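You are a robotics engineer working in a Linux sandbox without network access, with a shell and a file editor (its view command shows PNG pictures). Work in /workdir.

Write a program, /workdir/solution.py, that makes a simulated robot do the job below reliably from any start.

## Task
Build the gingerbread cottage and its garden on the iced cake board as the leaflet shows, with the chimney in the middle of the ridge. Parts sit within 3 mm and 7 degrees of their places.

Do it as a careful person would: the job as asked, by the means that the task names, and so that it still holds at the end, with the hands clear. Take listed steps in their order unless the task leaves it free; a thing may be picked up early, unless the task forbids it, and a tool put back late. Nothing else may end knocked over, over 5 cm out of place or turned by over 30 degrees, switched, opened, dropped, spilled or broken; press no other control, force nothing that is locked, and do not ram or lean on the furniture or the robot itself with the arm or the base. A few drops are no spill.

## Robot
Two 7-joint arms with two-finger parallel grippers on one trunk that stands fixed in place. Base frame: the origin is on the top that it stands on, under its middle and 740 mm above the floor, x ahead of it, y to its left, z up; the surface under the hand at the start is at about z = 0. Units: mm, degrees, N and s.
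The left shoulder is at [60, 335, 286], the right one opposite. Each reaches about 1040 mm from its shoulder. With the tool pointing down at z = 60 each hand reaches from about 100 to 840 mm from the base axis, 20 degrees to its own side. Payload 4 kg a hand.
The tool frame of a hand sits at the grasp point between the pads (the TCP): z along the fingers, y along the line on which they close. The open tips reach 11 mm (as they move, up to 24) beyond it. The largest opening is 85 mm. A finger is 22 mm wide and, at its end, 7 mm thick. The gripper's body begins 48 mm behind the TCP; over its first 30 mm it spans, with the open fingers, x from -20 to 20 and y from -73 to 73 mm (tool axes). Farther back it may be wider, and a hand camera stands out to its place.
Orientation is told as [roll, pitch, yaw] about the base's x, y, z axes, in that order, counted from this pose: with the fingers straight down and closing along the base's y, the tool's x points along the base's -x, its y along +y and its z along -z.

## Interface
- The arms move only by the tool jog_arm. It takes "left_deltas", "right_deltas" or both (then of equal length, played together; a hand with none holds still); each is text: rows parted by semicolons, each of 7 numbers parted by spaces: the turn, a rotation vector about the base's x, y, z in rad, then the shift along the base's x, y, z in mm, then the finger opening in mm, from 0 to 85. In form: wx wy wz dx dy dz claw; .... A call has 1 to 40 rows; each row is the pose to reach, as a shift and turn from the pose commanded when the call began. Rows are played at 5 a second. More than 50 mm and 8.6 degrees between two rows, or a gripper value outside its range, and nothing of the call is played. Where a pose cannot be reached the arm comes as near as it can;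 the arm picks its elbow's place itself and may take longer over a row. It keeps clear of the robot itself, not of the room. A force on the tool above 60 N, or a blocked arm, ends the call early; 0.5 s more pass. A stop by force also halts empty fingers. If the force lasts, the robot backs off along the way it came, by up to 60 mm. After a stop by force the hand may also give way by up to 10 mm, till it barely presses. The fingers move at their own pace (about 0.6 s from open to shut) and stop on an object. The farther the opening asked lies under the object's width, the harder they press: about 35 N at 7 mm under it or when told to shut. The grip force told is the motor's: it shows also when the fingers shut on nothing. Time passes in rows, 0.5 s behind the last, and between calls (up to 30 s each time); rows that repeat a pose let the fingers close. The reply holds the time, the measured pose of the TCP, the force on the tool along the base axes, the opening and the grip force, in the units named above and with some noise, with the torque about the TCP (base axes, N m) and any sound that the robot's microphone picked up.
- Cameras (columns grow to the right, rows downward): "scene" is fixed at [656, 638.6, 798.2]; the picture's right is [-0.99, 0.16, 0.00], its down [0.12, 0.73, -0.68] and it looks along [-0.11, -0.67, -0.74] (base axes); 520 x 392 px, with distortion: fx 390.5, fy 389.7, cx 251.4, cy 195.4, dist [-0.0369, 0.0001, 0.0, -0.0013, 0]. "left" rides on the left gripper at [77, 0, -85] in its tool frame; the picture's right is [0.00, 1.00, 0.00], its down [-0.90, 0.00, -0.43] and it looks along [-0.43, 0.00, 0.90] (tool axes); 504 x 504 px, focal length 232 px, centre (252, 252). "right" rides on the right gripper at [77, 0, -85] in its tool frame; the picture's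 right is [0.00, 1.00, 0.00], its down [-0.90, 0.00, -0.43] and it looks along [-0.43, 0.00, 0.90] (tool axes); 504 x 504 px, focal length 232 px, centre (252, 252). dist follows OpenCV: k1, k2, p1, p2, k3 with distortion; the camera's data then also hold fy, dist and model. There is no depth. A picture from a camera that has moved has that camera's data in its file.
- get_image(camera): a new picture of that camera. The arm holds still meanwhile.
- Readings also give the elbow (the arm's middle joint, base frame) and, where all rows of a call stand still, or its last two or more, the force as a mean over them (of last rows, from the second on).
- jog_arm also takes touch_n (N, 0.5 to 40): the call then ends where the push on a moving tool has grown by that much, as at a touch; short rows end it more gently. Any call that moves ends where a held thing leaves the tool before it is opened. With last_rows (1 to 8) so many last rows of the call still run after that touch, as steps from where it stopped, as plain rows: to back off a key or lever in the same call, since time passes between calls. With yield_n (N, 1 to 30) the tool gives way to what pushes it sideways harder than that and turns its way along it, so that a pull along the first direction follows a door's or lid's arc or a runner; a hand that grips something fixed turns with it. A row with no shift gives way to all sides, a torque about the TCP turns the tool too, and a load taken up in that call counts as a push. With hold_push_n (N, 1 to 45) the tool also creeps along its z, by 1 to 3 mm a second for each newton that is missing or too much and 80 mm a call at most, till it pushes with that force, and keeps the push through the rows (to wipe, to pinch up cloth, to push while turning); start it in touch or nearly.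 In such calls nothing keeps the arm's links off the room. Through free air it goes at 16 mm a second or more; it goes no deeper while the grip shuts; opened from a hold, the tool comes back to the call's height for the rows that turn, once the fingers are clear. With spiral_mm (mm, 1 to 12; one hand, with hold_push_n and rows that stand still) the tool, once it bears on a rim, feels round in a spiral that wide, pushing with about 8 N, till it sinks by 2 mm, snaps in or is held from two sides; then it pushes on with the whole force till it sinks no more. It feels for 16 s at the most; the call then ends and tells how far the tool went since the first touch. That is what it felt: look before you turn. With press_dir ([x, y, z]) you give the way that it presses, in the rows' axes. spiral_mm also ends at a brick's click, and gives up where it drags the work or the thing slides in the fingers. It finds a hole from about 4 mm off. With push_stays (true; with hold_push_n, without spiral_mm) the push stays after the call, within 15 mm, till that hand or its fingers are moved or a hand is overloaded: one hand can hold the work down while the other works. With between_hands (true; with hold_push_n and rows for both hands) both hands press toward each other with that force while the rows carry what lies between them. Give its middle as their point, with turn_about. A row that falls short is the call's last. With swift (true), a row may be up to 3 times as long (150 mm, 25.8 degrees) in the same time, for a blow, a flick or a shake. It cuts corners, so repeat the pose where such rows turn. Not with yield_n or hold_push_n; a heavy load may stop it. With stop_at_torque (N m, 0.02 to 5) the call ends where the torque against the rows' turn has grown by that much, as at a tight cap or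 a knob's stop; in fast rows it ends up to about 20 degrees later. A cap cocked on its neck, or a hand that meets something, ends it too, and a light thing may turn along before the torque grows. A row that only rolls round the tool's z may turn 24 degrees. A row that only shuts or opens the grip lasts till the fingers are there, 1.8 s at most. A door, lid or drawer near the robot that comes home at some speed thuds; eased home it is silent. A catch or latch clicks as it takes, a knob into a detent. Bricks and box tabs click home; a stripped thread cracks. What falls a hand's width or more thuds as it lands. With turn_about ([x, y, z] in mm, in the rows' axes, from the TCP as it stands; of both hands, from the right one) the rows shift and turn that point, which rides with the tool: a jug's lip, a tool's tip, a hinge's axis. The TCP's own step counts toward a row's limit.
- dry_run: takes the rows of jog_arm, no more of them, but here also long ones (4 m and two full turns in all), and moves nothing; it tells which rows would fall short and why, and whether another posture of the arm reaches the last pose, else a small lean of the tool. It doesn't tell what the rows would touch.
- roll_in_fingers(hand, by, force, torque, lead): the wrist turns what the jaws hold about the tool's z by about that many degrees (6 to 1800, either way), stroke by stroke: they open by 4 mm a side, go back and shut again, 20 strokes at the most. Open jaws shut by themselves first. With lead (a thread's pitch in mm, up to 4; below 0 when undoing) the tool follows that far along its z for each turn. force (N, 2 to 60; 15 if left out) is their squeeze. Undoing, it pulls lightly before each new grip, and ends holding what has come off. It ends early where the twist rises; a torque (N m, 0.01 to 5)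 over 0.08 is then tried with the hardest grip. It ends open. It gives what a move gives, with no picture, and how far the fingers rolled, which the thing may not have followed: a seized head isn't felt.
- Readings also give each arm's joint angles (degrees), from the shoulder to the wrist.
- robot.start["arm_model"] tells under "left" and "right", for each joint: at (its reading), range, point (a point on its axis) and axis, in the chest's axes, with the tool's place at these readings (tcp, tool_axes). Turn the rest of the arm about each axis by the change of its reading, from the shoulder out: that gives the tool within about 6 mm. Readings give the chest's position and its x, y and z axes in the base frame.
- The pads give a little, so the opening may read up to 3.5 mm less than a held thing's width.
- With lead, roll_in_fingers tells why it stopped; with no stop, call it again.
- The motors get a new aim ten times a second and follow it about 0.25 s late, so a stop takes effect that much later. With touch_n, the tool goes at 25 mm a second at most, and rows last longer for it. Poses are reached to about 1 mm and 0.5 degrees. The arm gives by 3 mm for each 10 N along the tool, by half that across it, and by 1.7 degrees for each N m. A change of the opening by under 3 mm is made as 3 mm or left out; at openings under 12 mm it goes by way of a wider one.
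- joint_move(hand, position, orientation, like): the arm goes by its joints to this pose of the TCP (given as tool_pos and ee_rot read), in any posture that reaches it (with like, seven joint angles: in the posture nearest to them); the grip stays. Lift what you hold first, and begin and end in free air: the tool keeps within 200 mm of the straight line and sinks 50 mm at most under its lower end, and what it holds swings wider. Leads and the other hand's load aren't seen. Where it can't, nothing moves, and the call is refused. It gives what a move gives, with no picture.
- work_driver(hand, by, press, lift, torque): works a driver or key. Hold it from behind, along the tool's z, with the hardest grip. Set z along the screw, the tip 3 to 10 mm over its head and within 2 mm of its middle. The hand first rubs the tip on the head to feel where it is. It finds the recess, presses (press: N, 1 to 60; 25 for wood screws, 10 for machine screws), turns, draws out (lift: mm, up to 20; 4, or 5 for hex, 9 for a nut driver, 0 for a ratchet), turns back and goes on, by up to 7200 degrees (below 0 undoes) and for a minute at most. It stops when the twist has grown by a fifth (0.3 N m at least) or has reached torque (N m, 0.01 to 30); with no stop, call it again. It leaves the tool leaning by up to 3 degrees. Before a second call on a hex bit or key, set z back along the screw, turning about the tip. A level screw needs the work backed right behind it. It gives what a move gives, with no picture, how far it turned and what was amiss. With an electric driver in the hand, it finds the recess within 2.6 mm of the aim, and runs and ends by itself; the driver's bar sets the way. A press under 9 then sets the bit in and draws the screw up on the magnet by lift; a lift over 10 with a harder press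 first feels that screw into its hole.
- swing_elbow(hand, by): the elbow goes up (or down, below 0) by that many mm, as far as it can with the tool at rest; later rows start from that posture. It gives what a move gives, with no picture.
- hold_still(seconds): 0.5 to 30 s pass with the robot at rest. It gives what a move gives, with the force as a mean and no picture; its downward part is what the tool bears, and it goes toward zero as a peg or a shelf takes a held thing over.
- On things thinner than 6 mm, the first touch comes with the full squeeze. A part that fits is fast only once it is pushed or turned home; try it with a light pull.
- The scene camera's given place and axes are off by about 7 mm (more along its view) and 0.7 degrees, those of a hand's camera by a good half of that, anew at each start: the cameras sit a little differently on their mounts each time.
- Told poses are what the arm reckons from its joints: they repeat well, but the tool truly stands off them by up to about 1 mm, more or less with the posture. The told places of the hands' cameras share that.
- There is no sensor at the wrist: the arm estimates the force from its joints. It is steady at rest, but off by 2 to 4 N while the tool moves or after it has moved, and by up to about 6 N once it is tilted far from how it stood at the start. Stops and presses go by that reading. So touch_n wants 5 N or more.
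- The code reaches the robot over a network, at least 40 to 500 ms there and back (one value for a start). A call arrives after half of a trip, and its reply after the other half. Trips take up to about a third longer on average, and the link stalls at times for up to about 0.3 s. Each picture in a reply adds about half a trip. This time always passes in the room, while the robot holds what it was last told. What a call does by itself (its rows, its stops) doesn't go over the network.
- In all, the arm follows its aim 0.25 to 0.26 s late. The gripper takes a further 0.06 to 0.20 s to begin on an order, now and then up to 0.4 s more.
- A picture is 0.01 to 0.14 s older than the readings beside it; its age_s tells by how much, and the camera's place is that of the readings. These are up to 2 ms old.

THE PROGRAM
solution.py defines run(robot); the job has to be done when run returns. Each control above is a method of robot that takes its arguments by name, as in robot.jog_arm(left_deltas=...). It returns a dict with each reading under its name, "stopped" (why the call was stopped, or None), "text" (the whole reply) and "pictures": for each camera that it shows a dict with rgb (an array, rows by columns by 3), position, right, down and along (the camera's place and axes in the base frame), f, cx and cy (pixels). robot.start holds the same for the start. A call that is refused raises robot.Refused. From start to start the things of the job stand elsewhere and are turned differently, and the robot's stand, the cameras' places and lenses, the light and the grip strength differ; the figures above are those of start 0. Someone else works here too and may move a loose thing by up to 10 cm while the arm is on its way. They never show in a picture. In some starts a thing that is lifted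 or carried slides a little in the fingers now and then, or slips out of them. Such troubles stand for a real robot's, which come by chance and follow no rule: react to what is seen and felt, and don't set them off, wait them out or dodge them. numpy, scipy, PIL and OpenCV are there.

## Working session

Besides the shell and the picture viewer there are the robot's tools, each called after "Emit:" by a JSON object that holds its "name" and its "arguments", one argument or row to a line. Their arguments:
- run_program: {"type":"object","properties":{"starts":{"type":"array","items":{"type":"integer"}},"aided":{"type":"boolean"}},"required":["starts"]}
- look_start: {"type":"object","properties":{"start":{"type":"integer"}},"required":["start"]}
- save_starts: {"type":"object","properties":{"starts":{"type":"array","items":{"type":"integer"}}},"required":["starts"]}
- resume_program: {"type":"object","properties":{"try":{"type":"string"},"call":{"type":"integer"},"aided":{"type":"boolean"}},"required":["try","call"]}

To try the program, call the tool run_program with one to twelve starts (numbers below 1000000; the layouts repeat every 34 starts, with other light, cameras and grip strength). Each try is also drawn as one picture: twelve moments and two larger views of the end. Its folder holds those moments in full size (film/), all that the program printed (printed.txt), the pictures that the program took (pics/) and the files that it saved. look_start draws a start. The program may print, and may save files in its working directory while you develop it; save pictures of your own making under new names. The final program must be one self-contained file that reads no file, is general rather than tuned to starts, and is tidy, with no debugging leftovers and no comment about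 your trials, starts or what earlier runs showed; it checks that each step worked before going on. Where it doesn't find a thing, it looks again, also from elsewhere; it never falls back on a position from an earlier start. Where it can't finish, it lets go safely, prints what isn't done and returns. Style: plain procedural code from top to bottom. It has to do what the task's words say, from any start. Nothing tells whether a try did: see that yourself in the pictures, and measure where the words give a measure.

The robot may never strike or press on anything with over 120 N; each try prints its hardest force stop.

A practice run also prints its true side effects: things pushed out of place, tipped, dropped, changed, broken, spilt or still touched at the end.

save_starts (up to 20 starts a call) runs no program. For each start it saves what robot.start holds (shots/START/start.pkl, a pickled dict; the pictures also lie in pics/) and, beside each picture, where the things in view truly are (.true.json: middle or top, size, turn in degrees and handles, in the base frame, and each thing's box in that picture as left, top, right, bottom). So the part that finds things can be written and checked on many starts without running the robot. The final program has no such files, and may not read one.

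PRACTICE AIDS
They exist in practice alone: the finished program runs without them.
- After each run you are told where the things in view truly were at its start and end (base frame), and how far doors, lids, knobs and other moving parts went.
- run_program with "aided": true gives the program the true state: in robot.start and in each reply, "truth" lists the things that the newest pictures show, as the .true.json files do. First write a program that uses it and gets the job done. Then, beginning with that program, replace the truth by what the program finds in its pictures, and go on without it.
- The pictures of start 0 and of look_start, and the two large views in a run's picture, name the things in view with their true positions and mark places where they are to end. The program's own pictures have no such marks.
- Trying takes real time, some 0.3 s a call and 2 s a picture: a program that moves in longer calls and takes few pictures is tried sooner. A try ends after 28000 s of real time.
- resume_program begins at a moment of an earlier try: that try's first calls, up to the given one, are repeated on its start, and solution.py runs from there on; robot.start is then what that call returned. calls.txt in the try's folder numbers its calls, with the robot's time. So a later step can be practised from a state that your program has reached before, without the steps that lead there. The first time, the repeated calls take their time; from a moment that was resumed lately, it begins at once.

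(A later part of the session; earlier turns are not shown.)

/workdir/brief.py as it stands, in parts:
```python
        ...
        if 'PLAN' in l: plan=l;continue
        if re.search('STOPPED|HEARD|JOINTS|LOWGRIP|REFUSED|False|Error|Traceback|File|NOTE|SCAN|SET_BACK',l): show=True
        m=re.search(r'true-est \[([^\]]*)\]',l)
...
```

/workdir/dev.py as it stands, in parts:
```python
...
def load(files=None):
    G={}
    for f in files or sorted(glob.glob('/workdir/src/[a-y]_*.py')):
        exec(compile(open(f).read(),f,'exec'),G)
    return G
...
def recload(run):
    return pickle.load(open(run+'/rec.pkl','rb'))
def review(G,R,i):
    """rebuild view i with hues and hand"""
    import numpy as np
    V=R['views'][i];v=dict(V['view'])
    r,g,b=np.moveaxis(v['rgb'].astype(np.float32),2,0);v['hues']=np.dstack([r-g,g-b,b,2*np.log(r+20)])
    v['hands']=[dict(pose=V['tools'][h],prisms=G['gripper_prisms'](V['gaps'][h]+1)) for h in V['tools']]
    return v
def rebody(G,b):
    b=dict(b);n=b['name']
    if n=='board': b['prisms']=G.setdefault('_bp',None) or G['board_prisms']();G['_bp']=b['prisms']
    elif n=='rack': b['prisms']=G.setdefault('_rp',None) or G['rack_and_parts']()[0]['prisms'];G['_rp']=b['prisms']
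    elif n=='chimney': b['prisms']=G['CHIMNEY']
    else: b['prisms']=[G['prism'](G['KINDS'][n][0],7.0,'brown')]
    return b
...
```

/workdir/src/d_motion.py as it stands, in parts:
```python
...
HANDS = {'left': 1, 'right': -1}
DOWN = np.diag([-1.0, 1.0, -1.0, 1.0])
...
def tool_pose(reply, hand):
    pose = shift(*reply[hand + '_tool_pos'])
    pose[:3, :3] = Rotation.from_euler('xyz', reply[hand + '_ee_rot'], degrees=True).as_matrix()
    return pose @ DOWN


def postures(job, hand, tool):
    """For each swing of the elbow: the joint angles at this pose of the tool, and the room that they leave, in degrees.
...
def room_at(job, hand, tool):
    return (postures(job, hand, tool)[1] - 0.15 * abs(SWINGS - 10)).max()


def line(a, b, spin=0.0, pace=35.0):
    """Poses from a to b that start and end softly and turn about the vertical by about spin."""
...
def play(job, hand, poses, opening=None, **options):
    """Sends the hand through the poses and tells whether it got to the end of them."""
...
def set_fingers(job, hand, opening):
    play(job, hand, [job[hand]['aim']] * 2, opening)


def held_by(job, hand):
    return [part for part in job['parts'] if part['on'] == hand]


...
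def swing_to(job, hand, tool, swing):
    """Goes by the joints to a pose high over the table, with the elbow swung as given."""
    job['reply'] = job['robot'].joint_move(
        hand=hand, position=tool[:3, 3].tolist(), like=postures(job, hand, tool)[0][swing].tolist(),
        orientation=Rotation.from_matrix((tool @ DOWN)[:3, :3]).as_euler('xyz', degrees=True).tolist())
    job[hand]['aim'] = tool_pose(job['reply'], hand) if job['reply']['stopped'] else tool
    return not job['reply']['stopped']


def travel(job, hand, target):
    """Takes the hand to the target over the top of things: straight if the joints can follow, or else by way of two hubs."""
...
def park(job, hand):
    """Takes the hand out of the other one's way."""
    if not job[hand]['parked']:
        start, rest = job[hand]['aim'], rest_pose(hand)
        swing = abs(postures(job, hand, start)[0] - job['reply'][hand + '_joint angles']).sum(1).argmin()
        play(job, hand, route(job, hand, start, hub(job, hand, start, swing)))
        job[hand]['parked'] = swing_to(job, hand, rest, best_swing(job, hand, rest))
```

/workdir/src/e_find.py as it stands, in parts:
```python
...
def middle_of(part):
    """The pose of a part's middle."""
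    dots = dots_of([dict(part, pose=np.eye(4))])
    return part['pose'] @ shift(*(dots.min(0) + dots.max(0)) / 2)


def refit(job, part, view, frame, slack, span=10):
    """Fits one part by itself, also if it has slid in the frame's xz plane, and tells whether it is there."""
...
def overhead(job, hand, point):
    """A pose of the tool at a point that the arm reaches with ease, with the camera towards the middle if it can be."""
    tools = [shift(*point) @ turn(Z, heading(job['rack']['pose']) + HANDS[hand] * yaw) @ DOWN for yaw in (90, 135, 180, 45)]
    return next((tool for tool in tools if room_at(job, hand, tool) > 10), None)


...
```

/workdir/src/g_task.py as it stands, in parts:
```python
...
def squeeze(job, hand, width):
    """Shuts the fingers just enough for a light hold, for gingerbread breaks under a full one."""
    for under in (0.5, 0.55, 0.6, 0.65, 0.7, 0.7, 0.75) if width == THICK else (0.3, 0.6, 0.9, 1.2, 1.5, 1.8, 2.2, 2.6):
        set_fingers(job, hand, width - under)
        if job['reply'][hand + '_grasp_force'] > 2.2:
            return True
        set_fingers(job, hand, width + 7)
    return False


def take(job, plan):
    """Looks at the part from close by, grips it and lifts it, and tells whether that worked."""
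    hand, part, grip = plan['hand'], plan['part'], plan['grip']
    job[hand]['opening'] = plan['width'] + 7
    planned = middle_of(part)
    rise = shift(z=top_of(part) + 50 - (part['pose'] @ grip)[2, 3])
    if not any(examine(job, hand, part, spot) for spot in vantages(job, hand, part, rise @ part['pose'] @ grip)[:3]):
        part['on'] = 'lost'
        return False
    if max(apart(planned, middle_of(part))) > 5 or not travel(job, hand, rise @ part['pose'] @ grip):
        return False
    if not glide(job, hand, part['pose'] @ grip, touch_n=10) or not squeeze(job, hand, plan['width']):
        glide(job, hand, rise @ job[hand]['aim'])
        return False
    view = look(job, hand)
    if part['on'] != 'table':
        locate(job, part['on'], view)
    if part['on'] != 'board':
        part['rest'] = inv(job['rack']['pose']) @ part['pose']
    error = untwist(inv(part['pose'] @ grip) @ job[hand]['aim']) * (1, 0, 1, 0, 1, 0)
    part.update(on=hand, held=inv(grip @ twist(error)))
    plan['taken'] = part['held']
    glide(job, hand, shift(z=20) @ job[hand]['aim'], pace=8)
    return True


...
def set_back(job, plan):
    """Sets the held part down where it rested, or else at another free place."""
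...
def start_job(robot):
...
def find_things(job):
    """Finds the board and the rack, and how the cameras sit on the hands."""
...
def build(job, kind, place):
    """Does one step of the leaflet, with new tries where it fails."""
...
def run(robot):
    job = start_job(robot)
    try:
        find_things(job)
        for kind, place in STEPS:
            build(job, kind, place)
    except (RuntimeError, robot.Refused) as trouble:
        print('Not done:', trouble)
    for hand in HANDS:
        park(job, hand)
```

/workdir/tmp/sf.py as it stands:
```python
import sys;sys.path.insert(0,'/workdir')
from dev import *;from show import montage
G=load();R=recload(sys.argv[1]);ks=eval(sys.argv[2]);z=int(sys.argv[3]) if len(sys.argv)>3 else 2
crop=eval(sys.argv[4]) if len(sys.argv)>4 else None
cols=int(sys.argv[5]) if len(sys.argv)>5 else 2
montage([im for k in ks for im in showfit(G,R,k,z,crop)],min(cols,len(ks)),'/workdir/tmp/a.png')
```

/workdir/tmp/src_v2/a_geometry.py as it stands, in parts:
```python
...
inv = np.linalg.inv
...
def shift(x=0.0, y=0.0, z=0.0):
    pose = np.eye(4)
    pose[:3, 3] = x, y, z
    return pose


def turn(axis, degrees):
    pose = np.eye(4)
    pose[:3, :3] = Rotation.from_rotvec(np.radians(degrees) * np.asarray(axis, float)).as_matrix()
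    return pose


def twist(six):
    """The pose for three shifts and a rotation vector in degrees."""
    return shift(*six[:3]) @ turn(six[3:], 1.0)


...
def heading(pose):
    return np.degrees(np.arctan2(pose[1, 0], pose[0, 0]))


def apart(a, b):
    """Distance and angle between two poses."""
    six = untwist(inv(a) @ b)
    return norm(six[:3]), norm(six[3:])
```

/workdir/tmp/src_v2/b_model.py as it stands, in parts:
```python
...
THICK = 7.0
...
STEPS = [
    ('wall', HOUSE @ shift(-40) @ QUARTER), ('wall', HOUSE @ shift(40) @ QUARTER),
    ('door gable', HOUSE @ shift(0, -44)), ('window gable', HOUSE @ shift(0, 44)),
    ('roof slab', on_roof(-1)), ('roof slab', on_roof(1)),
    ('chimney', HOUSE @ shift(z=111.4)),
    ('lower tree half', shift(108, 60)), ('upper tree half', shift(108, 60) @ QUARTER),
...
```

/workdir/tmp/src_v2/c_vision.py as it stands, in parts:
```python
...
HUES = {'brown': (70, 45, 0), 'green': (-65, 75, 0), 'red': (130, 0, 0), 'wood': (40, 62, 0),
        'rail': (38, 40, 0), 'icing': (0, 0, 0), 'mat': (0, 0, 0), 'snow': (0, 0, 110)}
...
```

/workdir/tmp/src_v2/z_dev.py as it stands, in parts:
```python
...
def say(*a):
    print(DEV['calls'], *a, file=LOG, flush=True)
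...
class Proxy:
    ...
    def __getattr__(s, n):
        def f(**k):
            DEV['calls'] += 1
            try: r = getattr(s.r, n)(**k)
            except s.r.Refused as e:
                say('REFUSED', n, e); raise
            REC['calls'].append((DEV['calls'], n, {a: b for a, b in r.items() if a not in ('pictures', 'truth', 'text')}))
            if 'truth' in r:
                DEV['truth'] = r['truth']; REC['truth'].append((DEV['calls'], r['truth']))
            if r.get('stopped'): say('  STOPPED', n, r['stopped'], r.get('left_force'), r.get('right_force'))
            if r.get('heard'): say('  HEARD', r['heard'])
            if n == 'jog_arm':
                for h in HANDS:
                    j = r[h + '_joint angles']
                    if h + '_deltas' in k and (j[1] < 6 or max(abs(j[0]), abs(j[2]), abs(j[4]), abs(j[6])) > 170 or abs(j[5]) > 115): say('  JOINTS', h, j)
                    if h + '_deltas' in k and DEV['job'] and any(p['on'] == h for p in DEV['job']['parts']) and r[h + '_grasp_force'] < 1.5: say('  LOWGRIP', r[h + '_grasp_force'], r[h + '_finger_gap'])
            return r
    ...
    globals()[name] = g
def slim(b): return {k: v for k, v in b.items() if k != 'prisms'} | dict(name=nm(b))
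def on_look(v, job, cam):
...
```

```bash
cd /workdir && python3 - <<'EOF'
import pickle,glob,re
for run in sorted(glob.glob('runs/015_start*')):
    L=[l for l in open(run+'/log.txt') if 'squeeze' in l]
    print(run,' '.join('%s/%s'%(l.split()[3],l.split()[5]) for l in L))
R=pickle.load(open('runs/015_start14/rec.pkl','rb'))
for c,n,r in R['calls']:
    if 124<=c<=152: print(c,n,r.get('t'),r.get('left_finger_gap'),r.get('left_grasp_force'))
EOF
sed -n '/^41 PLAN wall/,/^75/p' runs/015_start11/log.txt | cut -c1-200 | head -50
```

```text
runs/015_start11 6.45/2.3 6.45/2.8 6.5/2.9 6.5/2.8 6.45/3.2 6.5/2.6 30.8/2.3 6.4/2.5 6.5/2.8 6.5/3.3 6.5/2.9 6.5/2.9 24.8/2.5 6.35/2.7 6.5/2.4
runs/015_start12 6.4/2.6 6.5/4.0 6.4/3.0 6.5/4.6 6.5/4.9 6.5/4.7 6.5/4.2 23.1/2.5 6.45/3.3 6.5/3.6 6.5/4.2 6.4/2.7 6.5/4.2 25.1/3.1 6.4/3.3 6.5/4.3
runs/015_start13 6.4/3.5 6.5/4.8 6.4/3.8 6.5/5.2 6.5/5.6 6.5/4.6 23.1/3.5
runs/015_start14 6.35/2.4 6.3/2.4 6.35/2.7 6.5/2.5 14.0/0.0 6.5/2.6 6.45/2.7 22.8/2.3 6.3/2.4 14.0/0.0 6.3/2.4 14.0/0.1 6.5/2.5 6.5/2.3 6.45/2.9 24.8/2.3 6.3/2.5 6.45/2.5
runs/015_start15 6.4/2.4 6.35/3.1 6.5/3.1 6.5/3.3 6.5/2.9 6.5/2.8 22.8/2.6 22.8/2.3 6.4/2.6 6.5/3.0 6.5/2.8 6.5/2.8 6.5/2.9 6.4/2.5 25.1/2.3 6.4/2.3 6.5/2.5
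runs/015_start16 6.45/3.1 6.4/2.5 6.5/4.1 6.5/4.2 6.5/3.9 6.5/3.8 6.5/3.5 23.4/2.6 23.1/2.6 23.1/2.5
runs/015_start17 6.3/2.7 6.5/2.6 6.4/2.5 6.5/2.8 6.5/2.4 6.45/2.8 6.5/2.4 22.5/2.9 22.5/3.0 22.5/2.3 22.2/2.5 14.0/0.0 6.5/2.8 6.45/2.8 14.0/0.0 6.5/3.0 6.3/2.4 6.45/2.6 6.35/2.3 6.45/2.3 6.5/2.3
runs/015_start18 6.4/3.2 6.4/4.2 6.5/5.2 6.5/5.0 6.4/3.2 6.4/2.4 22.8/3.5 6.45/3.9 6.5/3.5 6.5/4.3 6.4/3.1 6.5/4.7 25.1/3.1 6.4/3.8 6.4/3.5
runs/015_start19 6.4/3.6 6.45/2.5 6.5/4.7 6.5/5.2 6.4/2.9 6.5/5.2 22.5/3.8 6.45/3.2 6.5/4.1 6.5/5.0 6.4/4.5 6.4/2.6 25.1/2.6 6.4/3.4 6.5/5.2
runs/015_start6 6.5/2.5 6.5/4.5 6.4/3.3 6.5/3.8 6.5/4.4 6.5/4.1 22.8/3.8 6.45/3.0 6.5/3.4 6.5/4.0 6.4/2.3 6.5/4.1 24.8/3.6 6.4/3.2 6.5/4.3
runs/015_start8 6.5/2.8 6.5/4.0 6.5/4.1 6.5/4.3 6.5/4.2 6.5/4.5 23.1/2.9 23.1/2.6 6.4/2.8 6.5/3.3 6.5/3.6 6.5/3.2 6.5/3.7 6.5/4.3 6.5/4.3
runs/015_start9 6.4/2.5 6.35/2.9 6.5/2.3 6.5/2.6 6.5/2.8 6.5/3.2
124 jog_arm 256.8 14.0 0.1
125 jog_arm 259.4 14.0 0.0
126 jog_arm 260.6 7.2 1.6
127 jog_arm 261.9 14.0 0.1
128 jog_arm 263.3 7.2 2.0
129 jog_arm 264.6 14.0 0.2
130 jog_arm 265.8 7.2 2.0
131 jog_arm 267.2 14.0 0.1
132 jog_arm 268.4 7.2 1.8
133 jog_arm 269.7 14.0 0.0
134 jog_arm 271.1 6.8 2.1
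135 jog_arm 272.3 14.0 0.0
136 jog_arm 273.6 6.8 2.1
137 jog_arm 274.8 14.0 0.1
138 jog_arm 276.1 6.8 2.0
139 jog_arm 277.3 14.0 0.0
140 jog_arm 278.9 14.0 0.1
141 jog_arm 281.7 14.0 0.2
142 get_image None None None
143 jog_arm 284.6 14.0 0.1
144 jog_arm 287.2 14.0 0.0
145 jog_arm 288.4 6.8 2.6
146 get_image None None None
147 jog_arm 290.4 6.8 2.2
148 jog_arm 297.8 6.8 2.0
149 get_image None None None
150 jog_arm 299.5 6.8 1.7
151 jog_arm 301.4 6.8 1.6
152 get_image None None None
41 PLAN wall ('right', 'board', 'tilt 0 w 7.0 cost 4') t 98.4 real 125
45   fit 21 v 15 rack m 0.93 [ 1.67 -1.51 -0.44 -0.07  0.14  0.04] 
45   fit 22 v 15 wall m 0.94 [-0.1   0.5  -0.04  0.47  0.02 -0.02] true-est [0.8 1.2 0.5] yaw -0 tilt 0
50   squeeze True 6.45 7.2 2.8
51   fit 23 v 16 rack m 0.88 [ 0.19  0.21 -0.35  0.02  0.17  0.  ] 
52  TAKE True
54   fit 24 v 17 board m 0.85 [-1.58 -1.84 -0.14  0.12 -0.1   0.07] 
54   fit 25 v 17 wall m 0.96 [-0.1   0.18 -0.07 -0.21 -0.1   0.06] true-est [-0.7  0.5  0.1] yaw -0 tilt 1
54   watch True slid [-0.18 -0.36  0.07 -0.21  0.1  -0.07] off [-2.35  1.45 16.83 -0.09  0.74  0.03] aside 0.0 true-est [-0.7  0.5  0.1] yaw -0 tilt 1 F 2.3
54  HOVER True
57   fit 26 v 18 board m 0.87 [-0.01 -0.09 -0.07  0.15 -0.07  0.01] 
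57   fit 27 v 18 wall m 0.81 [ 0.36  0.11 -0.17 -0.44  0.1  -0.11] true-est [-1.6  1.1  0.7] yaw -0 tilt 3
57   SCAN wall gain 9.1 [-1. -2.  3.]
57   fit 28 v 18 wall m 0.91 [-0.35  0.06  0.81 -0.1   0.16 -0.03] true-est [-1.4  1.2 -0.3] yaw -0 tilt 3
57   watch True slid [ 1.71 -0.99  1.46 -0.75 -3.16  0.08] off [ 1.45 -0.46  3.39 -0.47 -3.49  0.14] aside 0.0 true-est [-1.4  1.2 -0.3] yaw -0 tilt 3 F 2.6
58  LOWER False
60   fit 29 v 19 board m 0.84 [ 0.06  0.29 -0.01  0.12 -0.09 -0.01] 
60   fit 30 v 19 wall m 0.94 [-0.27 -0.09  0.2   0.57 -0.21  0.09] true-est [-1.5  0.6  0. ] yaw 0 tilt 1
60   watch True slid [ 1.27 -0.41  1.23 -0.18 -2.95  0.01] off [-0.1  -0.51 13.83  0.32  0.29 -0.29] aside 0.0 true-est [-1.5  0.6  0. ] yaw 0 tilt 1 F 3.0
60  HOVER True
63   fit 31 v 20 board m 0.88 [-0.09 -0.18  0.05  0.09 -0.04  0.03] 
63   fit 32 v 20 wall m 0.90 [-0.35 -0.06  0.08 -0.38  0.12  0.09] true-est [-0.8  1.4 -0.3] yaw -0 tilt 0
63   watch True slid [ 1.03 -0.67  1.14 -0.55 -3.07 -0.09] off [0.13 0.66 0.16 0.   0.14 0.07] aside -0.0 true-est [-0.8  1.4 -0.3] yaw -0 tilt 0 F 2.5
63  LOWER True
65  PUT True
67   fit 33 v 21 board m 0.89 [ 0.39  0.03 -0.32  0.15  0.28 -0.12] 
67   fit 34 v 21 wall m 0.92 [ 0.21  0.05 -0.15 -0.07 -0.3   0.27] true-est [-0.7  0.3  0.6] yaw -0 tilt 0
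67   stands True [ 0.06  0.08 -0.15 -0.07 -0.3   0.27] true-est [-0.7  0.3  0.6] yaw -0 tilt 0
67  INSPECT True
67 PLAN door gable ('right', 'board', 'tilt 0 w 7.0 cost 3') t 143.6 real 207
69   fit 35 v 22 rack m 0.93 [ 0.06  0.11 -0.7   0.06 -0.04 -0.05] 
69   fit 36 v 22 door gable m 0.84 [-0.04  0.16 -0.05  0.04 -0.07  0.04] true-est [0.7 1.2 1. ] yaw -0 tilt 0
72   squeeze True 6.5 6.8 2.9
73   fit 37 v 23 rack m 0.92 [-0.04  0.12 -0.13  0.03 -0.05 -0.03] 
74  TAKE True
76   fit 38 v 24 board m 0.90 [-0.52 -0.01  0.57  0.09 -0.03  0.03] 
76   fit 39 v 24 door gable m 0.99 [ 0.15  0.11  0.3   0.46 -0.1   0.14] true-est [1.2 0.6 0.3] yaw -0 tilt 0
76   watch True slid [ 0.02 -0.7  -0.29 -0.46 -0.1  -0.14] off [ 0.56  0.19 64.16 -0.34  0.09  0.  ] aside 0.0 true-est [1.2 0.6 0.3] yaw -0 tilt 0 F 3.5
76  HOVER True
79   fit 40 v 25 board m 0.86 [-0.05 -0.09  0.42  0.14 -0.07  0.01] 
79   fit 41 v 25 door gable m 0.97 [ 0.08  0.04  0.1   0.06 -0.09 -0.02] true-est [0.8 1.1 0.5] yaw -0 tilt 0
79   watch True slid [ 0.09 -0.75 -0.4  -0.52 -0.18 -0.13] off [ 0.05 -1.22 50.08 -0.44  0.06  0.01] aside 0.0 true-est [0.8 1.1 0.5] yaw -0 tilt 0 F 3.1
81   fit 42 v 26 board m 0.84 [ 0.11  0.13  0.34  0.12 -0.08 -0.  ] 
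81   fit 43 v 26 door gable m 1.00 [-0.01  0.06 -0.02  0.06 -0.1   0.07] true-est [ 0.7  1.1 -0. ] yaw -0 tilt 0
81   watch True slid [ 0.27 -0.81 -0.37 -0.58 -0.29 -0.2 ] off [ 0.37 -0.04 20.69 -0.05 -0.26 -0.07] aside 0.0 true-est [ 0.7  1.1 -0. ] yaw -0 tilt 0 F 3.1
83   fit 44 v 27 board m 0.81 [ 0.03 -0.11  0.1   0.14 -0.06  0.04] 
83   fit 45 v 27 door gable m 0.98 [-0.11  0.09  0.26  0.2   0.1   0.01] true-est [0.6 1.6 0.3] yaw -0 tilt 0
83   watch True slid [ 0.21 -1.05 -0.63 -0.78 -0.19 -0.21] off [ 0.27  0.33  0.59 -0.26 -0.19 -0.11] aside 0.0 true-est [0.6 1.6 0.3] yaw -0 tilt 0 F 2.6
83  LOWER True
85  PUT True
```

```bash
cd /workdir && python3 - <<'EOF'
import re
def sub(f,a,b):
    s=open(f).read(); assert s.count(a)==1,(f,a,s.count(a)); open(f,'w').write(s.replace(a,b))
sub('src/d_motion.py','''    """Goes by the joints to a pose high over the table, with the elbow swung as given."""
    job['reply'] = job['robot'].joint_move(
        hand=hand, position=tool[:3, 3].tolist(), like=postures(job, hand, tool)[0][swing].tolist(),
        orientation=Rotation.from_matrix((tool @ DOWN)[:3, :3]).as_euler('xyz', degrees=True).tolist())
    job[hand]['aim'] = tool_pose(job['reply'], hand) if job['reply']['stopped'] else tool
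    return not job['reply']['stopped']
''','''    """Goes to a pose high over the table: by the joints, with the elbow swung as given, or else in rows."""
    joints = postures(job, hand, tool)[0][swing]
    try:
        job['reply'] = job['robot'].joint_move(
            hand=hand, position=tool[:3, 3].tolist(), like=joints.tolist(),
            orientation=Rotation.from_matrix((tool @ DOWN)[:3, :3]).as_euler('xyz', degrees=True).tolist())
    except job['robot'].Refused:
        return play(job, hand, line(job[hand]['aim'], tool, HANDS[hand] * (job['reply'][hand + '_joint angles'][6] - joints[6])))
    job[hand]['aim'] = tool_pose(job['reply'], hand) if job['reply']['stopped'] else tool
    return not job['reply']['stopped']
''')
sub('src/e_find.py','''    """A pose of the tool at a point that the arm reaches with ease, with the camera towards the middle if it can be."""
    tools = [shift(*point) @ turn(Z, heading(job['rack']['pose']) + HANDS[hand] * yaw) @ DOWN for yaw in (90, 135, 180, 45)]
    return next((tool for tool in tools if room_at(job, hand, tool) > 10), None)
''','''    """A pose of the tool at a point, if the arm reaches it, with the camera towards the middle where that is easy."""
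    tools = [shift(*point) @ turn(Z, heading(job['rack']['pose']) + HANDS[hand] * yaw) @ DOWN for yaw in (90, 135, 180, 45)]
    tool = max(tools, key=lambda tool: min(room_at(job, hand, tool), 10))
    return tool if room_at(job, hand, tool) > 2 else None
''')
sub('src/g_task.py','''    for under in (0.5, 0.55, 0.6, 0.65, 0.7, 0.7, 0.75) if width == THICK else (0.3, 0.6, 0.9, 1.2, 1.5, 1.8, 2.2, 2.6):
        set_fingers(job, hand, width - under)
        if job['reply'][hand + '_grasp_force'] > 2.2:
            return True
''','''    unders = (0.5, 0.55, 0.6, 0.65, 0.7, 0.7, 0.75) if width == THICK else (0.3, 0.6, 0.9, 1.2, 1.5, 1.8, 2.2, 2.6)
    for under in unders:
        set_fingers(job, hand, width - under)
        if job['reply'][hand + '_grasp_force'] > (1.4 if under == unders[-1] else 2.2):
            return True
''')
sub('src/g_task.py','''    if max(apart(planned, middle_of(part))) > 5 or not travel(job, hand, rise @ part['pose'] @ grip):
''','''    moved, turned = apart(planned, middle_of(part))
    if moved > 5 or turned > 12 or not travel(job, hand, rise @ part['pose'] @ grip):
''')
sub('src/g_task.py','''    job = start_job(robot)
    try:
        find_things(job)
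        for kind, place in STEPS:
            build(job, kind, place)
    except (RuntimeError, robot.Refused) as trouble:
        print('Not done:', trouble)
    for hand in HANDS:
        park(job, hand)
''','''    job, steps = start_job(robot), list(STEPS)
    try:
        find_things(job)
        while steps:
            build(job, *steps[0])
            steps.pop(0)
    except (RuntimeError, robot.Refused) as trouble:
        print('Stopped: %s. Not in place: %s.' % (trouble, ', '.join(kind for kind, _ in steps)))
    for hand in HANDS:
        for part in held_by(job, hand):
            set_back(job, part['plan'])
        park(job, hand)
''')
sub('src/g_task.py','''    part.update(on=hand, held=inv(grip @ twist(error)))
''','''    part.update(on=hand, plan=plan, held=inv(grip @ twist(error)))
''')
sub('src/z_dev.py',"if k != 'prisms'}","if k not in ('prisms', 'plan')}")
sub('src/z_dev.py',"""            if n == 'jog_arm':
""","""            if n == 'joint_move':
                h = k['hand']; say('  swing', h, 'like', np.round(k['like']), 'got', np.round(np.subtract(r[h + '_joint angles'], k['like'])), 'ODD' if abs(np.subtract(r[h + '_joint angles'], k['like'])).max() > 30 else '')
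            if n == 'jog_arm':
""")
sub('brief.py',"|SET_BACK'","|SET_BACK|ODD'")
EOF
./build.sh; cat tmp/t_c8.py; sed -n '/PLAN chimney/,$p' runs/015_start16/log.txt | grep -E "spot|PLAN|fit.*chimney|TAKE|PUT" | cut -c1-190 | head -30
```

```text
1270 solution.py
import sys;sys.path.insert(0,'/workdir')
from dev import *;from show import montage
G=load();globals().update(G);np.set_printoptions(precision=1,suppress=True,linewidth=200)
R=recload('runs/014_start8');v=review(G,R,15);rack=R['views'][16]['bodies'][0]['pose']
for px in [(100,277),(385,267)]:
    r=rays(v,[px])[0];e=v['pose'][:3,3];print(apply(inv(rack),e+r*(0-e[2])/r[2]))
T=[t for t in R['views'][15]['truth'] if 'chim' in t['name']][0];print(T,apply(inv(rack),T['centre']))
ims=[]
for i,V in enumerate(R['views']):
    if V['cam']=='scene':continue
    v=review(G,R,i);p,d=project(v,np.array(T['centre']))
    if d>0 and within(v,p,20) and p[1]<300 and d<330:
        B=[rebody(G,b) for b in V['bodies'] if b['name']!='chimney']
        best=None
        for rest in (turn(Y,88.4),turn(Y,-88.4)):
            ch=dict(kind='chimney',prisms=CHIMNEY,pose=shift(T['centre'][0],T['centre'][1],15.6)@turn(Z,T['yaw'])@rest@shift(z=-20))
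            c,m=fit(v,[ch],B,shift(*T['centre']),(3,3,1,.7,.7,6),(4,3,2,2));move([ch],c)
            if not best or m>best[0]:best=(m,ch)
        print(i,int(d),round(best[0],2),end=' | ');x,y=p.astype(int);x=min(max(x,45),459);y=max(y,45)
        im=overlay(G,v,[best[1]],B,3,(x-45,y-45,x+45,y+45));cv2.putText(im,str(i),(4,16),0,0.6,(255,0,255),2);ims.append(im)
montage(ims[:12],6,'tmp/a.png')
189 PLAN chimney ('left', 'board', 'tilt 55 w 24 cost 25') t 397.5 real 648
191   fit 133 v 59 chimney m 0.92 [ 0.37 -0.04 -0.52  0.14  0.02 -1.75] true-est [-0.9 -1.  -0.7] yaw -1 tilt 88
191   spot yes [685.05 454.81  15.08] true-est [-0.9 -1.  -0.7] yaw -1 tilt 88
192  TAKE False
192 PLAN chimney ('left', 'board', 'tilt 55 w 24 cost 26') t 407.7 real 660
194   fit 135 v 60 chimney m 0.94 [ 0.21 -0.02 -0.33  0.1  -0.06 -1.61] true-est [-0.8 -0.9 -1.1] yaw 1 tilt 88
194   fit 136 v 60 chimney m 0.94 [-0.06  0.   -0.33  0.1  -0.06 -1.61] true-est [-0.8 -0.9 -1.1] yaw 1 tilt 88
194   spot yes [685.24 455.21  15.27] true-est [-0.8 -0.9 -1.1] yaw 1 tilt 88
195  TAKE False
195 PLAN chimney ('left', 'board', 'tilt 55 w 24 cost 26') t 415.4 real 674
197   fit 138 v 61 chimney m 0.88 [-0.07 -0.05 -0.16  0.05  0.04 -2.06] true-est [-0.6 -1.2 -0.9] yaw -2 tilt 88
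197   spot yes [684.95 455.11  15.44] true-est [-0.6 -1.2 -0.9] yaw -2 tilt 88
198  TAKE False
198 PLAN chimney ('left', 'board', 'tilt 55 w 24 cost 27') t 422.2 real 684
200   fit 140 v 62 chimney m 0.27 [-0.19  0.37 -0.37  0.06  0.24 -3.08] true-est [-0.9  1.9 -4.1] yaw 10 tilt 88
200   fit 141 v 62 chimney m 0.74 [ 0.27  0.26 -0.56 -0.19  0.16 -1.49] true-est [-1.  -1.7 -0.7] yaw -6 tilt 88
200   spot yes [684.45 454.98  15.04] true-est [-1.  -1.7 -0.7] yaw -6 tilt 88
207  TAKE True
209   fit 143 v 64 chimney m 0.76 [ 0.01 -0.59  0.11 -0.55 -0.02 -0.64] true-est [-1.  -1.4 -1.8] yaw -13 tilt 88
211   fit 145 v 65 chimney m 0.95 [-0.   -0.    0.05  0.62 -0.    0.01] true-est [ 0.1 -1.6  0.5] yaw -0 tilt 1
211   fit 146 v 65 chimney m 0.95 [ 0.01  0.   -0.16 -0.01 -0.02 -0.  ] true-est [ 4.1 -1.6 -2.7] yaw -0 tilt 1
213   fit 148 v 66 chimney m 0.86 [ 0.    0.   -0.02  0.37 -0.    0.  ] true-est [ 4.2 -1.  -3.1] yaw -1 tilt 1
216   fit 150 v 67 chimney m 0.64 [-0.06  0.05  0.03 -0.34 -0.01  0.01] true-est [ 2.9 -1.1 -0.3] yaw -0 tilt 5
216   fit 151 v 67 chimney m 0.96 [ 0.98 -0.19  0.04 -0.83  0.35 -0.07] true-est [10.3 -1.2 -0.3] yaw -1 tilt 5
219   fit 153 v 68 chimney m 0.82 [ 0.02  0.   -0.08 -0.23  0.01 -0.01] true-est [10.4 -1.2 -0.5] yaw 0 tilt 0
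221   fit 155 v 69 chimney m 0.36 [-0.02 -0.26  0.02 -0.69 -0.   -0.17] true-est [ 9.4 -1.1 -1.9] yaw -40 tilt 88
221   fit 156 v 69 chimney m 0.75 [ 0.04  0.39 -0.32  0.68  0.12  0.22] true-est [-0.2 -1.5 -0.6] yaw -7 tilt 88
223   fit 158 v 70 chimney m 0.74 [-0.04  0.04  0.14 -0.35 -0.01  0.  ] true-est [-0.1 -1.4 -1.2] yaw -19 tilt 88
226   fit 160 v 71 chimney m 0.87 [ 0.13  0.19  0.2  -0.04 -0.01  0.07] true-est [-1.  -1.5 -0.9] yaw -19 tilt 88
228  PUT False
```

```bash
cd /workdir && sed -n '/^207  TAKE/,/^228/p' runs/015_start16/log.txt | cut -c1-200; python3 tmp/sf.py runs/015_start16 "[145,146,150,151]" 3 "(150,170,350,370)" 4
```

```text
207  TAKE True
208   JOINTS left [-25.6, 78.7, -110.4, 1.2, 77.2, 116.0, 110.2]
209   fit 142 v 64 board m 0.91 [-1.5   0.36  0.01 -0.01 -0.02  0.07] 
209   fit 143 v 64 chimney m 0.76 [ 0.01 -0.59  0.11 -0.55 -0.02 -0.64] true-est [-1.  -1.4 -1.8] yaw -13 tilt 88
209   watch True slid [ 0.12 -0.94 -0.01 -0.63 -0.02  0.57] off [256.72 373.41  38.98 -56.22  74.44  57.57] aside 0.0 true-est [-1.  -1.4 -1.8] yaw -13 tilt 88 F 2.9
211   fit 144 v 65 board m 0.93 [ 0.05  2.1  -0.38 -0.16  0.16 -0.47] 
211   fit 145 v 65 chimney m 0.95 [-0.   -0.    0.05  0.62 -0.    0.01] true-est [ 0.1 -1.6  0.5] yaw -0 tilt 1
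211   SCAN chimney gain 6.4 [ 4. -3.  0.]
211   fit 146 v 65 chimney m 0.95 [ 0.01  0.   -0.16 -0.01 -0.02 -0.  ] true-est [ 4.1 -1.6 -2.7] yaw -0 tilt 1
211   watch True slid [-3.89 -1.31  3.1  -1.23 -0.04  0.57] off [-4.75 -3.33 20.77 -0.41 -0.04  0.22] aside 0.0 true-est [ 4.1 -1.6 -2.7] yaw -0 tilt 1 F 2.9
213   fit 147 v 66 board m 0.92 [ 0.19  0.04 -0.36 -0.16  0.13 -0.04] 
213   fit 148 v 66 chimney m 0.86 [ 0.    0.   -0.02  0.37 -0.    0.  ] true-est [ 4.2 -1.  -3.1] yaw -1 tilt 1
213   watch True slid [-3.89 -1.53  3.13 -1.59 -0.04  0.56] off [-0.09  0.35 18.18 -0.35 -0.28 -0.18] aside 0.0 true-est [ 4.2 -1.  -3.1] yaw -1 tilt 1 F 2.5
213  HOVER True
216   fit 149 v 67 board m 0.79 [ 0.35 -0.34  0.2   0.16  0.26 -0.24] 
216   fit 150 v 67 chimney m 0.64 [-0.06  0.05  0.03 -0.34 -0.01  0.01] true-est [ 2.9 -1.1 -0.3] yaw -0 tilt 5
216   SCAN chimney gain 12.8 [ 5. -1.  5.]
216   fit 151 v 67 chimney m 0.96 [ 0.98 -0.19  0.04 -0.83  0.35 -0.07] true-est [10.3 -1.2 -0.3] yaw -1 tilt 5
216   watch True slid [-13.03  -0.96   4.11  -0.39   5.3    0.68] off [-9.94  1.05  2.57  0.78  5.08  0.78] aside 0.0 true-est [10.3 -1.2 -0.3] yaw -1 tilt 5 F 3.1
217  LOWER False
219   fit 152 v 68 board m 0.90 [-0.18  0.2  -0.17 -0.01  0.02  0.27] 
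219   fit 153 v 68 chimney m 0.82 [ 0.02  0.   -0.08 -0.23  0.01 -0.01] true-est [10.4 -1.2 -0.5] yaw 0 tilt 0
219   watch True slid [-13.05  -0.82   4.19  -0.15   5.31   0.67] off [ 0.5   0.17 16.42  0.58  0.47 -0.29] aside 0.0 true-est [10.4 -1.2 -0.5] yaw 0 tilt 0 F 2.9
219  HOVER True
221   fit 154 v 69 rack m 0.97 [ 0.5   0.24  0.05  0.04 -0.01 -0.01] 
221   fit 155 v 69 chimney m 0.36 [-0.02 -0.26  0.02 -0.69 -0.   -0.17] true-est [ 9.4 -1.1 -1.9] yaw -40 tilt 88
221   SCAN chimney gain 9.6 [ 1. 10.  0.]
221   fit 156 v 69 chimney m 0.75 [ 0.04  0.39 -0.32  0.68  0.12  0.22] true-est [-0.2 -1.5 -0.6] yaw -7 tilt 88
221   watch True slid [-3.6  -0.55  2.11 -0.11  5.43  0.68] off [-8.63  0.13 -1.19 -0.14  0.45 -0.08] aside -0.0 true-est [-0.2 -1.5 -0.6] yaw -7 tilt 88 F 2.4
223   fit 157 v 70 rack m 0.94 [ 0.04 -0.1   0.06  0.04 -0.    0.02] 
223   fit 158 v 70 chimney m 0.74 [-0.04  0.04  0.14 -0.35 -0.01  0.  ] true-est [-0.1 -1.4 -1.2] yaw -19 tilt 88
223   watch True slid [-3.44 -0.47  2.13 -0.08  5.41  1.03] off [-17.57   0.27   0.62   0.35  -0.27   0.55] aside -0.0 true-est [-0.1 -1.4 -1.2] yaw -19 tilt 88 F 2.8
223  HOVER True
226   fit 159 v 71 rack m 1.00 [ 0.27  0.24  0.04  0.03 -0.01  0.05] 
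226   fit 160 v 71 chimney m 0.87 [ 0.13  0.19  0.2  -0.04 -0.01  0.07] true-est [-1.  -1.5 -0.9] yaw -19 tilt 88
226   watch True slid [-3.24 -0.24  1.98 -0.01  5.4   1.07] off [ 0.28  0.04 -0.62 -0.06 -0.17  0.13] aside 0.0 true-est [-1.  -1.5 -0.9] yaw -19 tilt 88 F 2.5
226  LOWER True
228  SET_BACK None
```

View /workdir/tmp/a.png

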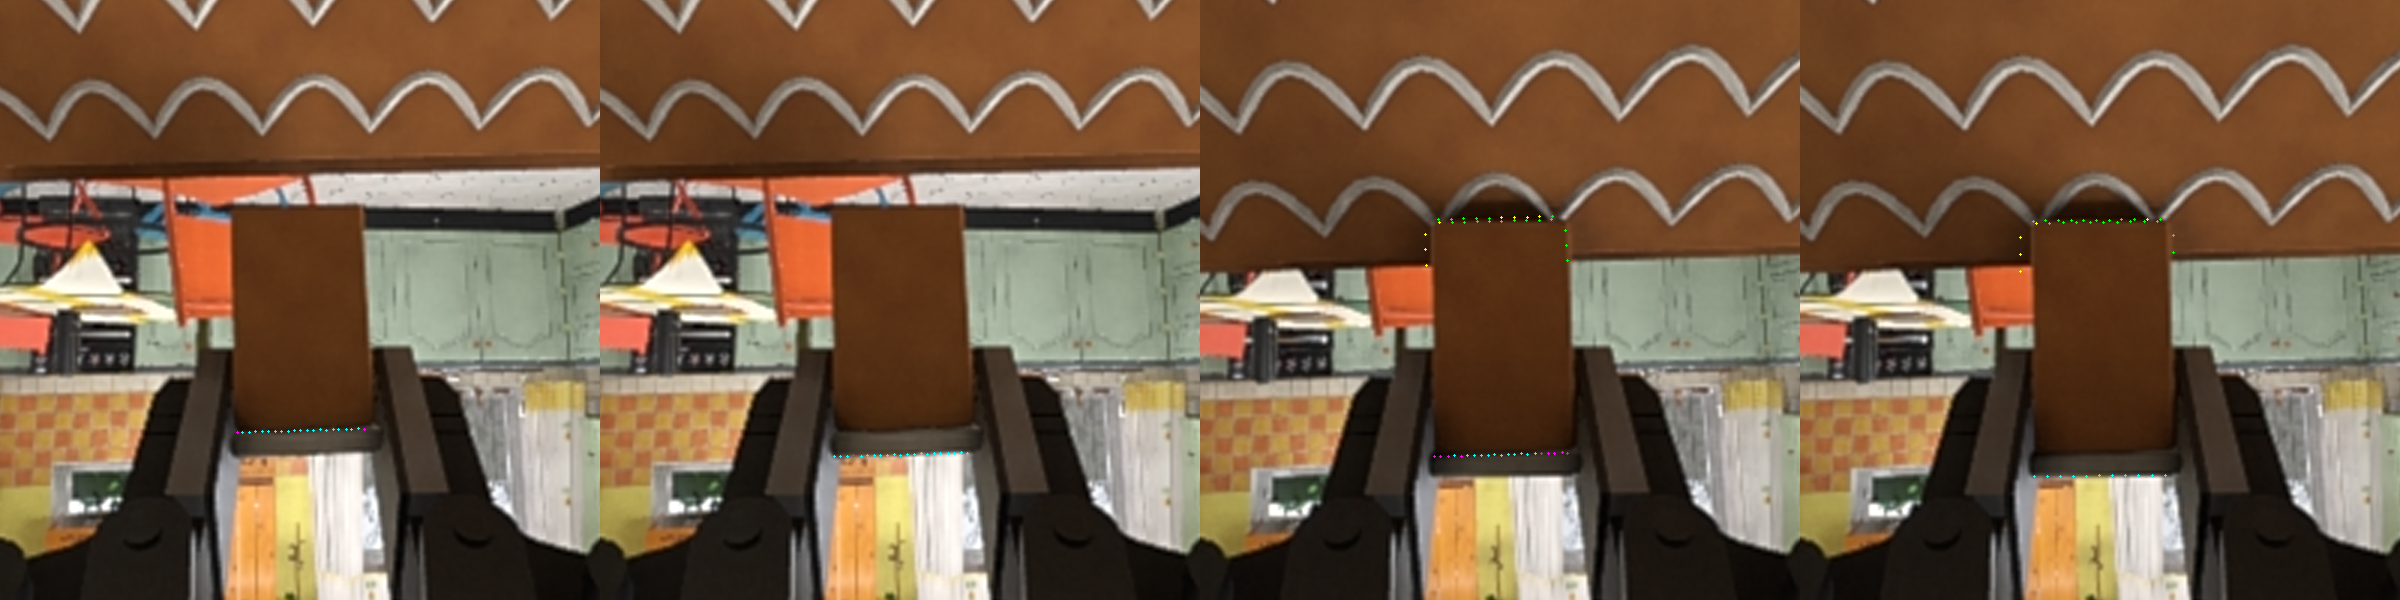

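```bash
cd /workdir && cat > tmp/t_hold.py <<'EOF'
import sys,glob;sys.path.insert(0,'/workdir')
from dev import *
G=load();globals().update(G);np.set_printoptions(precision=1,suppress=True,linewidth=200)
base=dict(HUES)
for run in sys.argv[1:]:
    R=recload(run);done=set()
    for k,F in enumerate(R['fits']):
        b=F['bodies'][0]
        if b['name']!='chimney' or b['on'] not in HANDS or F['view'] in done: continue
        done.add(F['view'])
        v=review(G,R,F['view']);T=[t for t in R['views'][F['view']]['truth'] if 'chim' in t['name']]
        if not T: continue
        out=[]
        for extra in ({},{'none':(0,0,0)},{'none':(0,0,0),'paper':(0,0,0)}):
            HUES.clear();HUES.update(base);HUES.update(extra)
            part=rebody(G,b);others=[rebody(G,o) for o in F['others']]
            job=dict(rack=others[0],board=others[1],parts=others[2:]+[part])
            e0=(T[0]['centre']-middle_of(part)[:3,3])@part['pose'][:3,:3]
            ok=refit(job,part,v,F['frame'],F['slack'])
            out.append('%s %s'%(ok,(T[0]['centre']-middle_of(part)[:3,3])@part['pose'][:3,:3]))
        print(run[-8:],k,e0,'|',' | '.join(out))
EOF
python3 tmp/t_hold.py runs/015_start{8,13,15,16,17,11,12} runs/014_start*
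```

```text
5_start8 98 [ 0.7  0.2 -0.9] | True [ 0.9  0.5 -1.5] | True [ 0.9  0.5 -1.5] | True [ 0.9  0.5 -1.5]
5_start8 100 [ 0.4  0.5 -1.7] | True [ 0.1  0.5 -2. ] | True [ 0.1  0.5 -2. ] | True [ 0.1  0.5 -2. ]
5_start8 104 [-1.4 -0.   0.1] | True [-1.2 -0.2 -0.2] | True [-1.2 -0.2 -0.2] | True [-1.2 -0.2 -0.2]
5_start8 106 [-0.8 -0.4 -0.6] | True [-0.7 -0.4 -0.5] | True [-0.7 -0.4 -0.5] | True [-0.7 -0.4 -0.5]
_start13 99 [-0.7  0.   0.5] | True [-0.8  0.3  1. ] | True [-0.8  0.3  1. ] | True [-0.8  0.3  1. ]
_start13 101 [-0.5 -0.5  1.1] | True [-0.7 -0.4  1.5] | True [-0.7 -0.4  1.5] | True [-0.7 -0.4  1.5]
_start15 138 [ 0.3  1.5 -0.7] | True [ 0.1  1.2 -0.4] | True [ 0.1  1.2 -0.4] | True [ 0.1  1.2 -0.4]
_start15 140 [-0.7  0.5 -0. ] | True [-0.9  0.6  0.2] | True [-0.9  0.6  0.2] | True [-0.9  0.6  0.2]
_start15 144 [-0.8 -0.5 -0.2] | True [-0.9 -0.7 -0.2] | True [-1.2 -0.7  0.1] | True [-1.2 -0.7  0.1]
_start15 146 [-0.8 -0.2 -0.1] | True [-0.6 -0.3 -0.6] | True [-0.8 -0.4 -0.3] | True [-0.8 -0.4 -0.3]
_start16 143 [-0.8 -2.1 -1.8] | True [-1.  -1.4 -1.8] | True [-1.  -1.4 -1.8] | True [-1.  -1.4 -1.8]
_start16 145 [ 0.1 -1.8  0.4] | True [ 4.1 -1.6 -2.7] | True [-0.4 -1.8  0.3] | True [-0.4 -1.8  0.3]
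_start16 148 [ 4.2 -1.1 -3.1] | True [ 4.2 -1.  -3.1] | True [ 9.5 -0.6 -1.7] | True [ 9.5 -0.6 -1.7]
_start16 150 [ 2.9 -0.9 -0.3] | True [10.3 -1.2 -0.3] | True [ 9.9 -0.8 -2.2] | True [ 9.9 -0.8 -2.2]
_start16 153 [10.4 -1.1 -0.5] | True [10.4 -1.2 -0.5] | False [10.4 -1.1 -0.5] | False [10.4 -1.1 -0.5]
_start16 155 [ 9.4 -1.3 -1.8] | True [-0.2 -1.5 -0.6] | True [-0.2 -1.5 -0.6] | True [-0.2 -1.5 -0.6]
_start16 158 [ 0.1 -1.3 -1.2] | True [-0.1 -1.4 -1.2] | True [-0.1 -1.4 -1.2] | True [-0.1 -1.4 -1.2]
_start16 160 [-0.8 -1.3 -1. ] | True [-1.  -1.5 -0.9] | True [-1.  -1.5 -0.9] | True [-1.  -1.5 -0.9]
_start16 182 [-0.  -1.4 -1.6] | True [-0.4 -1.3 -1.6] | True [-0.4 -1.3 -1.6] | True [-0.4 -1.3 -1.6]
_start16 184 [-0.9 -0.9 -1.7] | True [-1.1 -1.  -1.7] | True [-1.1 -1.  -1.7] | True [-1.1 -1.  -1.7]
_start16 186 [ 0.3 -1.7 -0. ] | True [-2.4 -1.9 -4.3] | True [ 0.2 -1.4  0. ] | True [ 0.2 -1.4  0. ]
_start16 189 [-2.3 -1.4 -4.1] | True [-2.3 -1.5 -4.1] | True [-2.4 -1.2 -4.1] | True [-2.4 -1.2 -4.1]
_start16 191 [-2.1 -2.1 -2.2] | True [-2.  -1.9 -3. ] | True [-2.  -1.7 -3.1] | True [-2.  -1.7 -3.1]
_start16 193 [-1.2 -2.3 -2.6] | True [-1.2 -2.2 -2.6] | False [-1.2 -2.3 -2.6] | False [-1.2 -2.3 -2.6]
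_start16 195 [-0.9 -1.4 -2.7] | True [-0.9 -1.3 -2.7] | True [-0.8 -1.1 -2.8] | True [-0.8 -1.1 -2.8]
_start16 198 [-1.5 -1.3 -2.7] | True [-1.4 -1.2 -3.5] | True [-1.4 -1.1 -3.5] | True [-1.4 -1.1 -3.5]
_start16 200 [-1.3 -1.5 -2.8] | True [-1.3 -1.6 -2.8] | True [-1.3 -1.2 -2.8] | True [-1.3 -1.2 -2.8]
_start16 203 [-1.5 -1.4 -2.1] | True [-1.3 -1.2 -3.4] | True [-1.3 -1.3 -3.4] | True [-1.3 -1.3 -3.4]
_start16 205 [-1.9 -0.8 -4.6] | True [-1.1 -0.9 -1.6] | True [-1.1 -0.9 -1.6] | True [-1.1 -0.9 -1.6]
_start16 208 [-0.9 -1.6 -1.8] | True [-1.  -1.6 -1.9] | True [-1.  -1.6 -1.9] | True [-1.  -1.6 -1.9]
_start16 214 [ 0.8 -1.5  0.5] | True [ 0.8 -1.2  0.8] | True [ 0.4 -1.4  0.7] | True [ 0.4 -1.4  0.7]
_start16 217 [-0.3 -1.3  0.1] | True [ 8.7 -2.2 -0.5] | True [-4.1 -1.8 -4.5] | True [-4.1 -1.8 -4.5]
_start16 220 [ 9.3 -2.  -0.5] | True [ 9.3 -2.  -0.6] | False [ 9.3 -2.  -0.5] | False [ 9.3 -2.  -0.5]
_start16 222 [ 8.1 -2.  -2.2] | True [-2.1 -1.5 -0.9] | True [-2.1 -1.5 -0.9] | True [-2.1 -1.5 -0.9]
_start16 225 [-1.7 -1.  -0.3] | True [-1.7 -0.9 -0.3] | True [-1.7 -0.9 -0.3] | True [-1.7 -0.9 -0.3]
_start16 227 [-1.8 -1.4 -0.3] | True [-1.8 -1.4 -0.4] | True [-1.8 -1.4 -0.4] | True [-1.8 -1.4 -0.4]
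_start17 112 [-0.2 -1.   0.5] | True [-0.6 -1.   0.6] | True [-0.6 -1.   0.6] | True [-0.6 -1.   0.6]
_start17 114 [-0.3 -1.1  0.8] | True [-0.6 -1.   1. ] | True [-0.6 -1.   1. ] | True [-0.6 -1.   1. ]
_start17 118 [-0.1 -0.3 -0.4] | True [-0.5 -0.3 -0.5] | True [-0.5 -0.3 -0.5] | True [-0.5 -0.3 -0.5]
_start17 120 [-0.5 -0.2 -0.6] | True [-0.7 -0.2 -0.5] | True [-0.7 -0.2 -0.5] | True [-0.7 -0.2 -0.6]
_start17 122 [-1.4 -0.8 -0.4] | True [-1.5 -0.7 -0.4] | True [-1.5 -0.7 -0.4] | True [-1.5 -0.8 -0.4]
_start17 124 [-1.6 -0.  -0.8] | True [-1.7 -0.1 -0.8] | True [-1.7 -0.1 -0.8] | True [-1.7 -0.1 -0.9]
_start17 126 [-0.8 -0.6 -0.3] | True [-0.8 -0.6 -0.3] | True [-0.8 -0.6 -0.3] | True [-0.8 -0.6 -0.4]
_start17 128 [-1.2  0.6 -0.2] | True [-1.   0.6 -0. ] | True [-1.   0.6 -0. ] | True [-1.   0.6 -0. ]
_start17 130 [-1.5  0.1  0.3] | True [-1.4  0.2  0.3] | True [-1.4  0.2  0.3] | True [-1.4  0.2  0.3]
_start17 132 [-0.5 -0.  -0. ] | True [-0.5  0.  -0. ] | True [-0.5  0.  -0. ] | True [-0.5  0.  -0. ]
_start17 134 [-1.1  0.2  0.1] | True [-1.1  0.2  0.1] | True [-1.1  0.2  0.1] | True [-1.1  0.2  0.1]
_start17 136 [-0.9  0.1  0.1] | True [-1.   0.1  0.1] | True [-1.   0.1  0.1] | True [-1.   0.1  0.1]
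_start17 138 [-1.3  0.2 -0.1] | True [-1.4  0.2 -0.1] | True [-1.4  0.2 -0.1] | True [-1.4  0.2 -0.1]
_start17 143 [-0.9  0.8  0.1] | True [-1.3  0.6 -0.1] | True [-1.3  0.6 -0.1] | True [-1.3  0.6 -0.1]
_start17 146 [-0.4  0.5  0.1] | True [-0.4  0.5  0.1] | True [-0.4  0.5  0.1] | True [-0.4  0.5  0.1]
_start17 149 [-0.9  0.4  0.5] | True [-0.9  0.4  0.5] | True [-0.9  0.4  0.5] | True [-0.9  0.4  0.5]
_start17 152 [-1.3  0.2  0.4] | True [-1.3  0.2  0.4] | True [-1.3  0.2  0.4] | True [-1.3  0.2  0.4]
_start17 155 [-1.  -0.4  0.1] | True [-1.  -0.4  0.2] | True [-1.  -0.4  0.2] | True [-1.  -0.4  0.2]
_start17 157 [-1.4  0.3  0.6] | True [-1.6  0.2  1.1] | True [-1.6  0.2  1.1] | True [-1.6  0.2  1.1]
_start17 159 [-0.8 -0.2  0.4] | True [-1.  -0.2  0.7] | True [-1.  -0.2  0.7] | True [-1.  -0.2  0.7]
_start17 163 [ 0.5 -0.1  0.6] | True [ 0.1 -0.1  1. ] | True [ 0.1 -0.1  1. ] | True [ 0.1 -0.1  1. ]
_start17 165 [ 0.4 -0.3  0.8] | True [ 0.3 -0.4  1.1] | True [ 0.3 -0.4  1.1] | True [ 0.3 -0.4  1.1]
_start11 105 [-1.2 -0.8  0.3] | True [-1.3 -0.9  0.3] | True [-1.3 -0.9  0.3] | True [-1.3 -1.7  1.9]
_start11 107 [-1.1 -0.  -0.1] | True [-0.9 -0.   0.1] | True [-0.9 -0.   0.1] | True [-0.9 -0.   0.1]
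_start12 144 [-0.5 -1.3  0.2] | True [-0.7 -1.5  0.5] | True [-0.7 -1.5  0.5] | True [-0.7 -1.5  0.5]
_start12 146 [ 0.1 -1.4  0.3] | True [-0.1 -1.5  0.6] | True [-0.1 -1.5  0.6] | True [-0.1 -1.5  0.6]
4_start1 97 [-0.8  0.2  1.2] | True [-1.2  0.6  1.5] | True [-1.2  0.6  1.5] | True [-1.2  0.6  1.5]
4_start1 99 [-1.2  1.6  1.7] | True [-1.3  1.7  1.9] | True [-1.3  1.7  1.9] | True [-1.3  1.7  1.9]
4_start1 111 [-0.6  0.9  4. ] | True [0.6 1.1 3. ] | True [0.6 1.1 3. ] | True [-1.1  1.  -3.6]
4_start1 114 [-1.1  0.6 -3. ] | True [-1.3  0.6 -2.9] | True [-1.3  0.6 -2.9] | True [-1.3  0.6 -2.9]
4_start1 116 [-0.3  0.2 -2.6] | True [1.2 0.4 3. ] | True [1.2 0.4 3. ] | True [1.2 0.4 3. ]
4_start1 119 [1.3 1.2 3.2] | True [1.1 1.2 2.9] | True [1.1 1.2 2.9] | True [1.1 1.2 2.9]
4_start1 121 [1.3 1.5 2.7] | True [1.2 1.5 2.5] | True [1.2 1.5 2.5] | True [1.2 1.5 2.5]
4_start1 123 [0.8 1.2 2.7] | True [0.6 1.2 2.5] | True [0.6 1.2 2.5] | True [0.6 1.2 2.5]
4_start1 127 [-1.1  0.7  0.6] | True [-1.5  0.7  1.1] | True [-1.5  0.7  1.1] | True [-1.5  0.7  1.1]
4_start1 129 [-1.3  0.9  1.5] | True [-1.2  1.   1.6] | True [-1.2  1.   1.6] | True [-1.2  1.   1.6]
```

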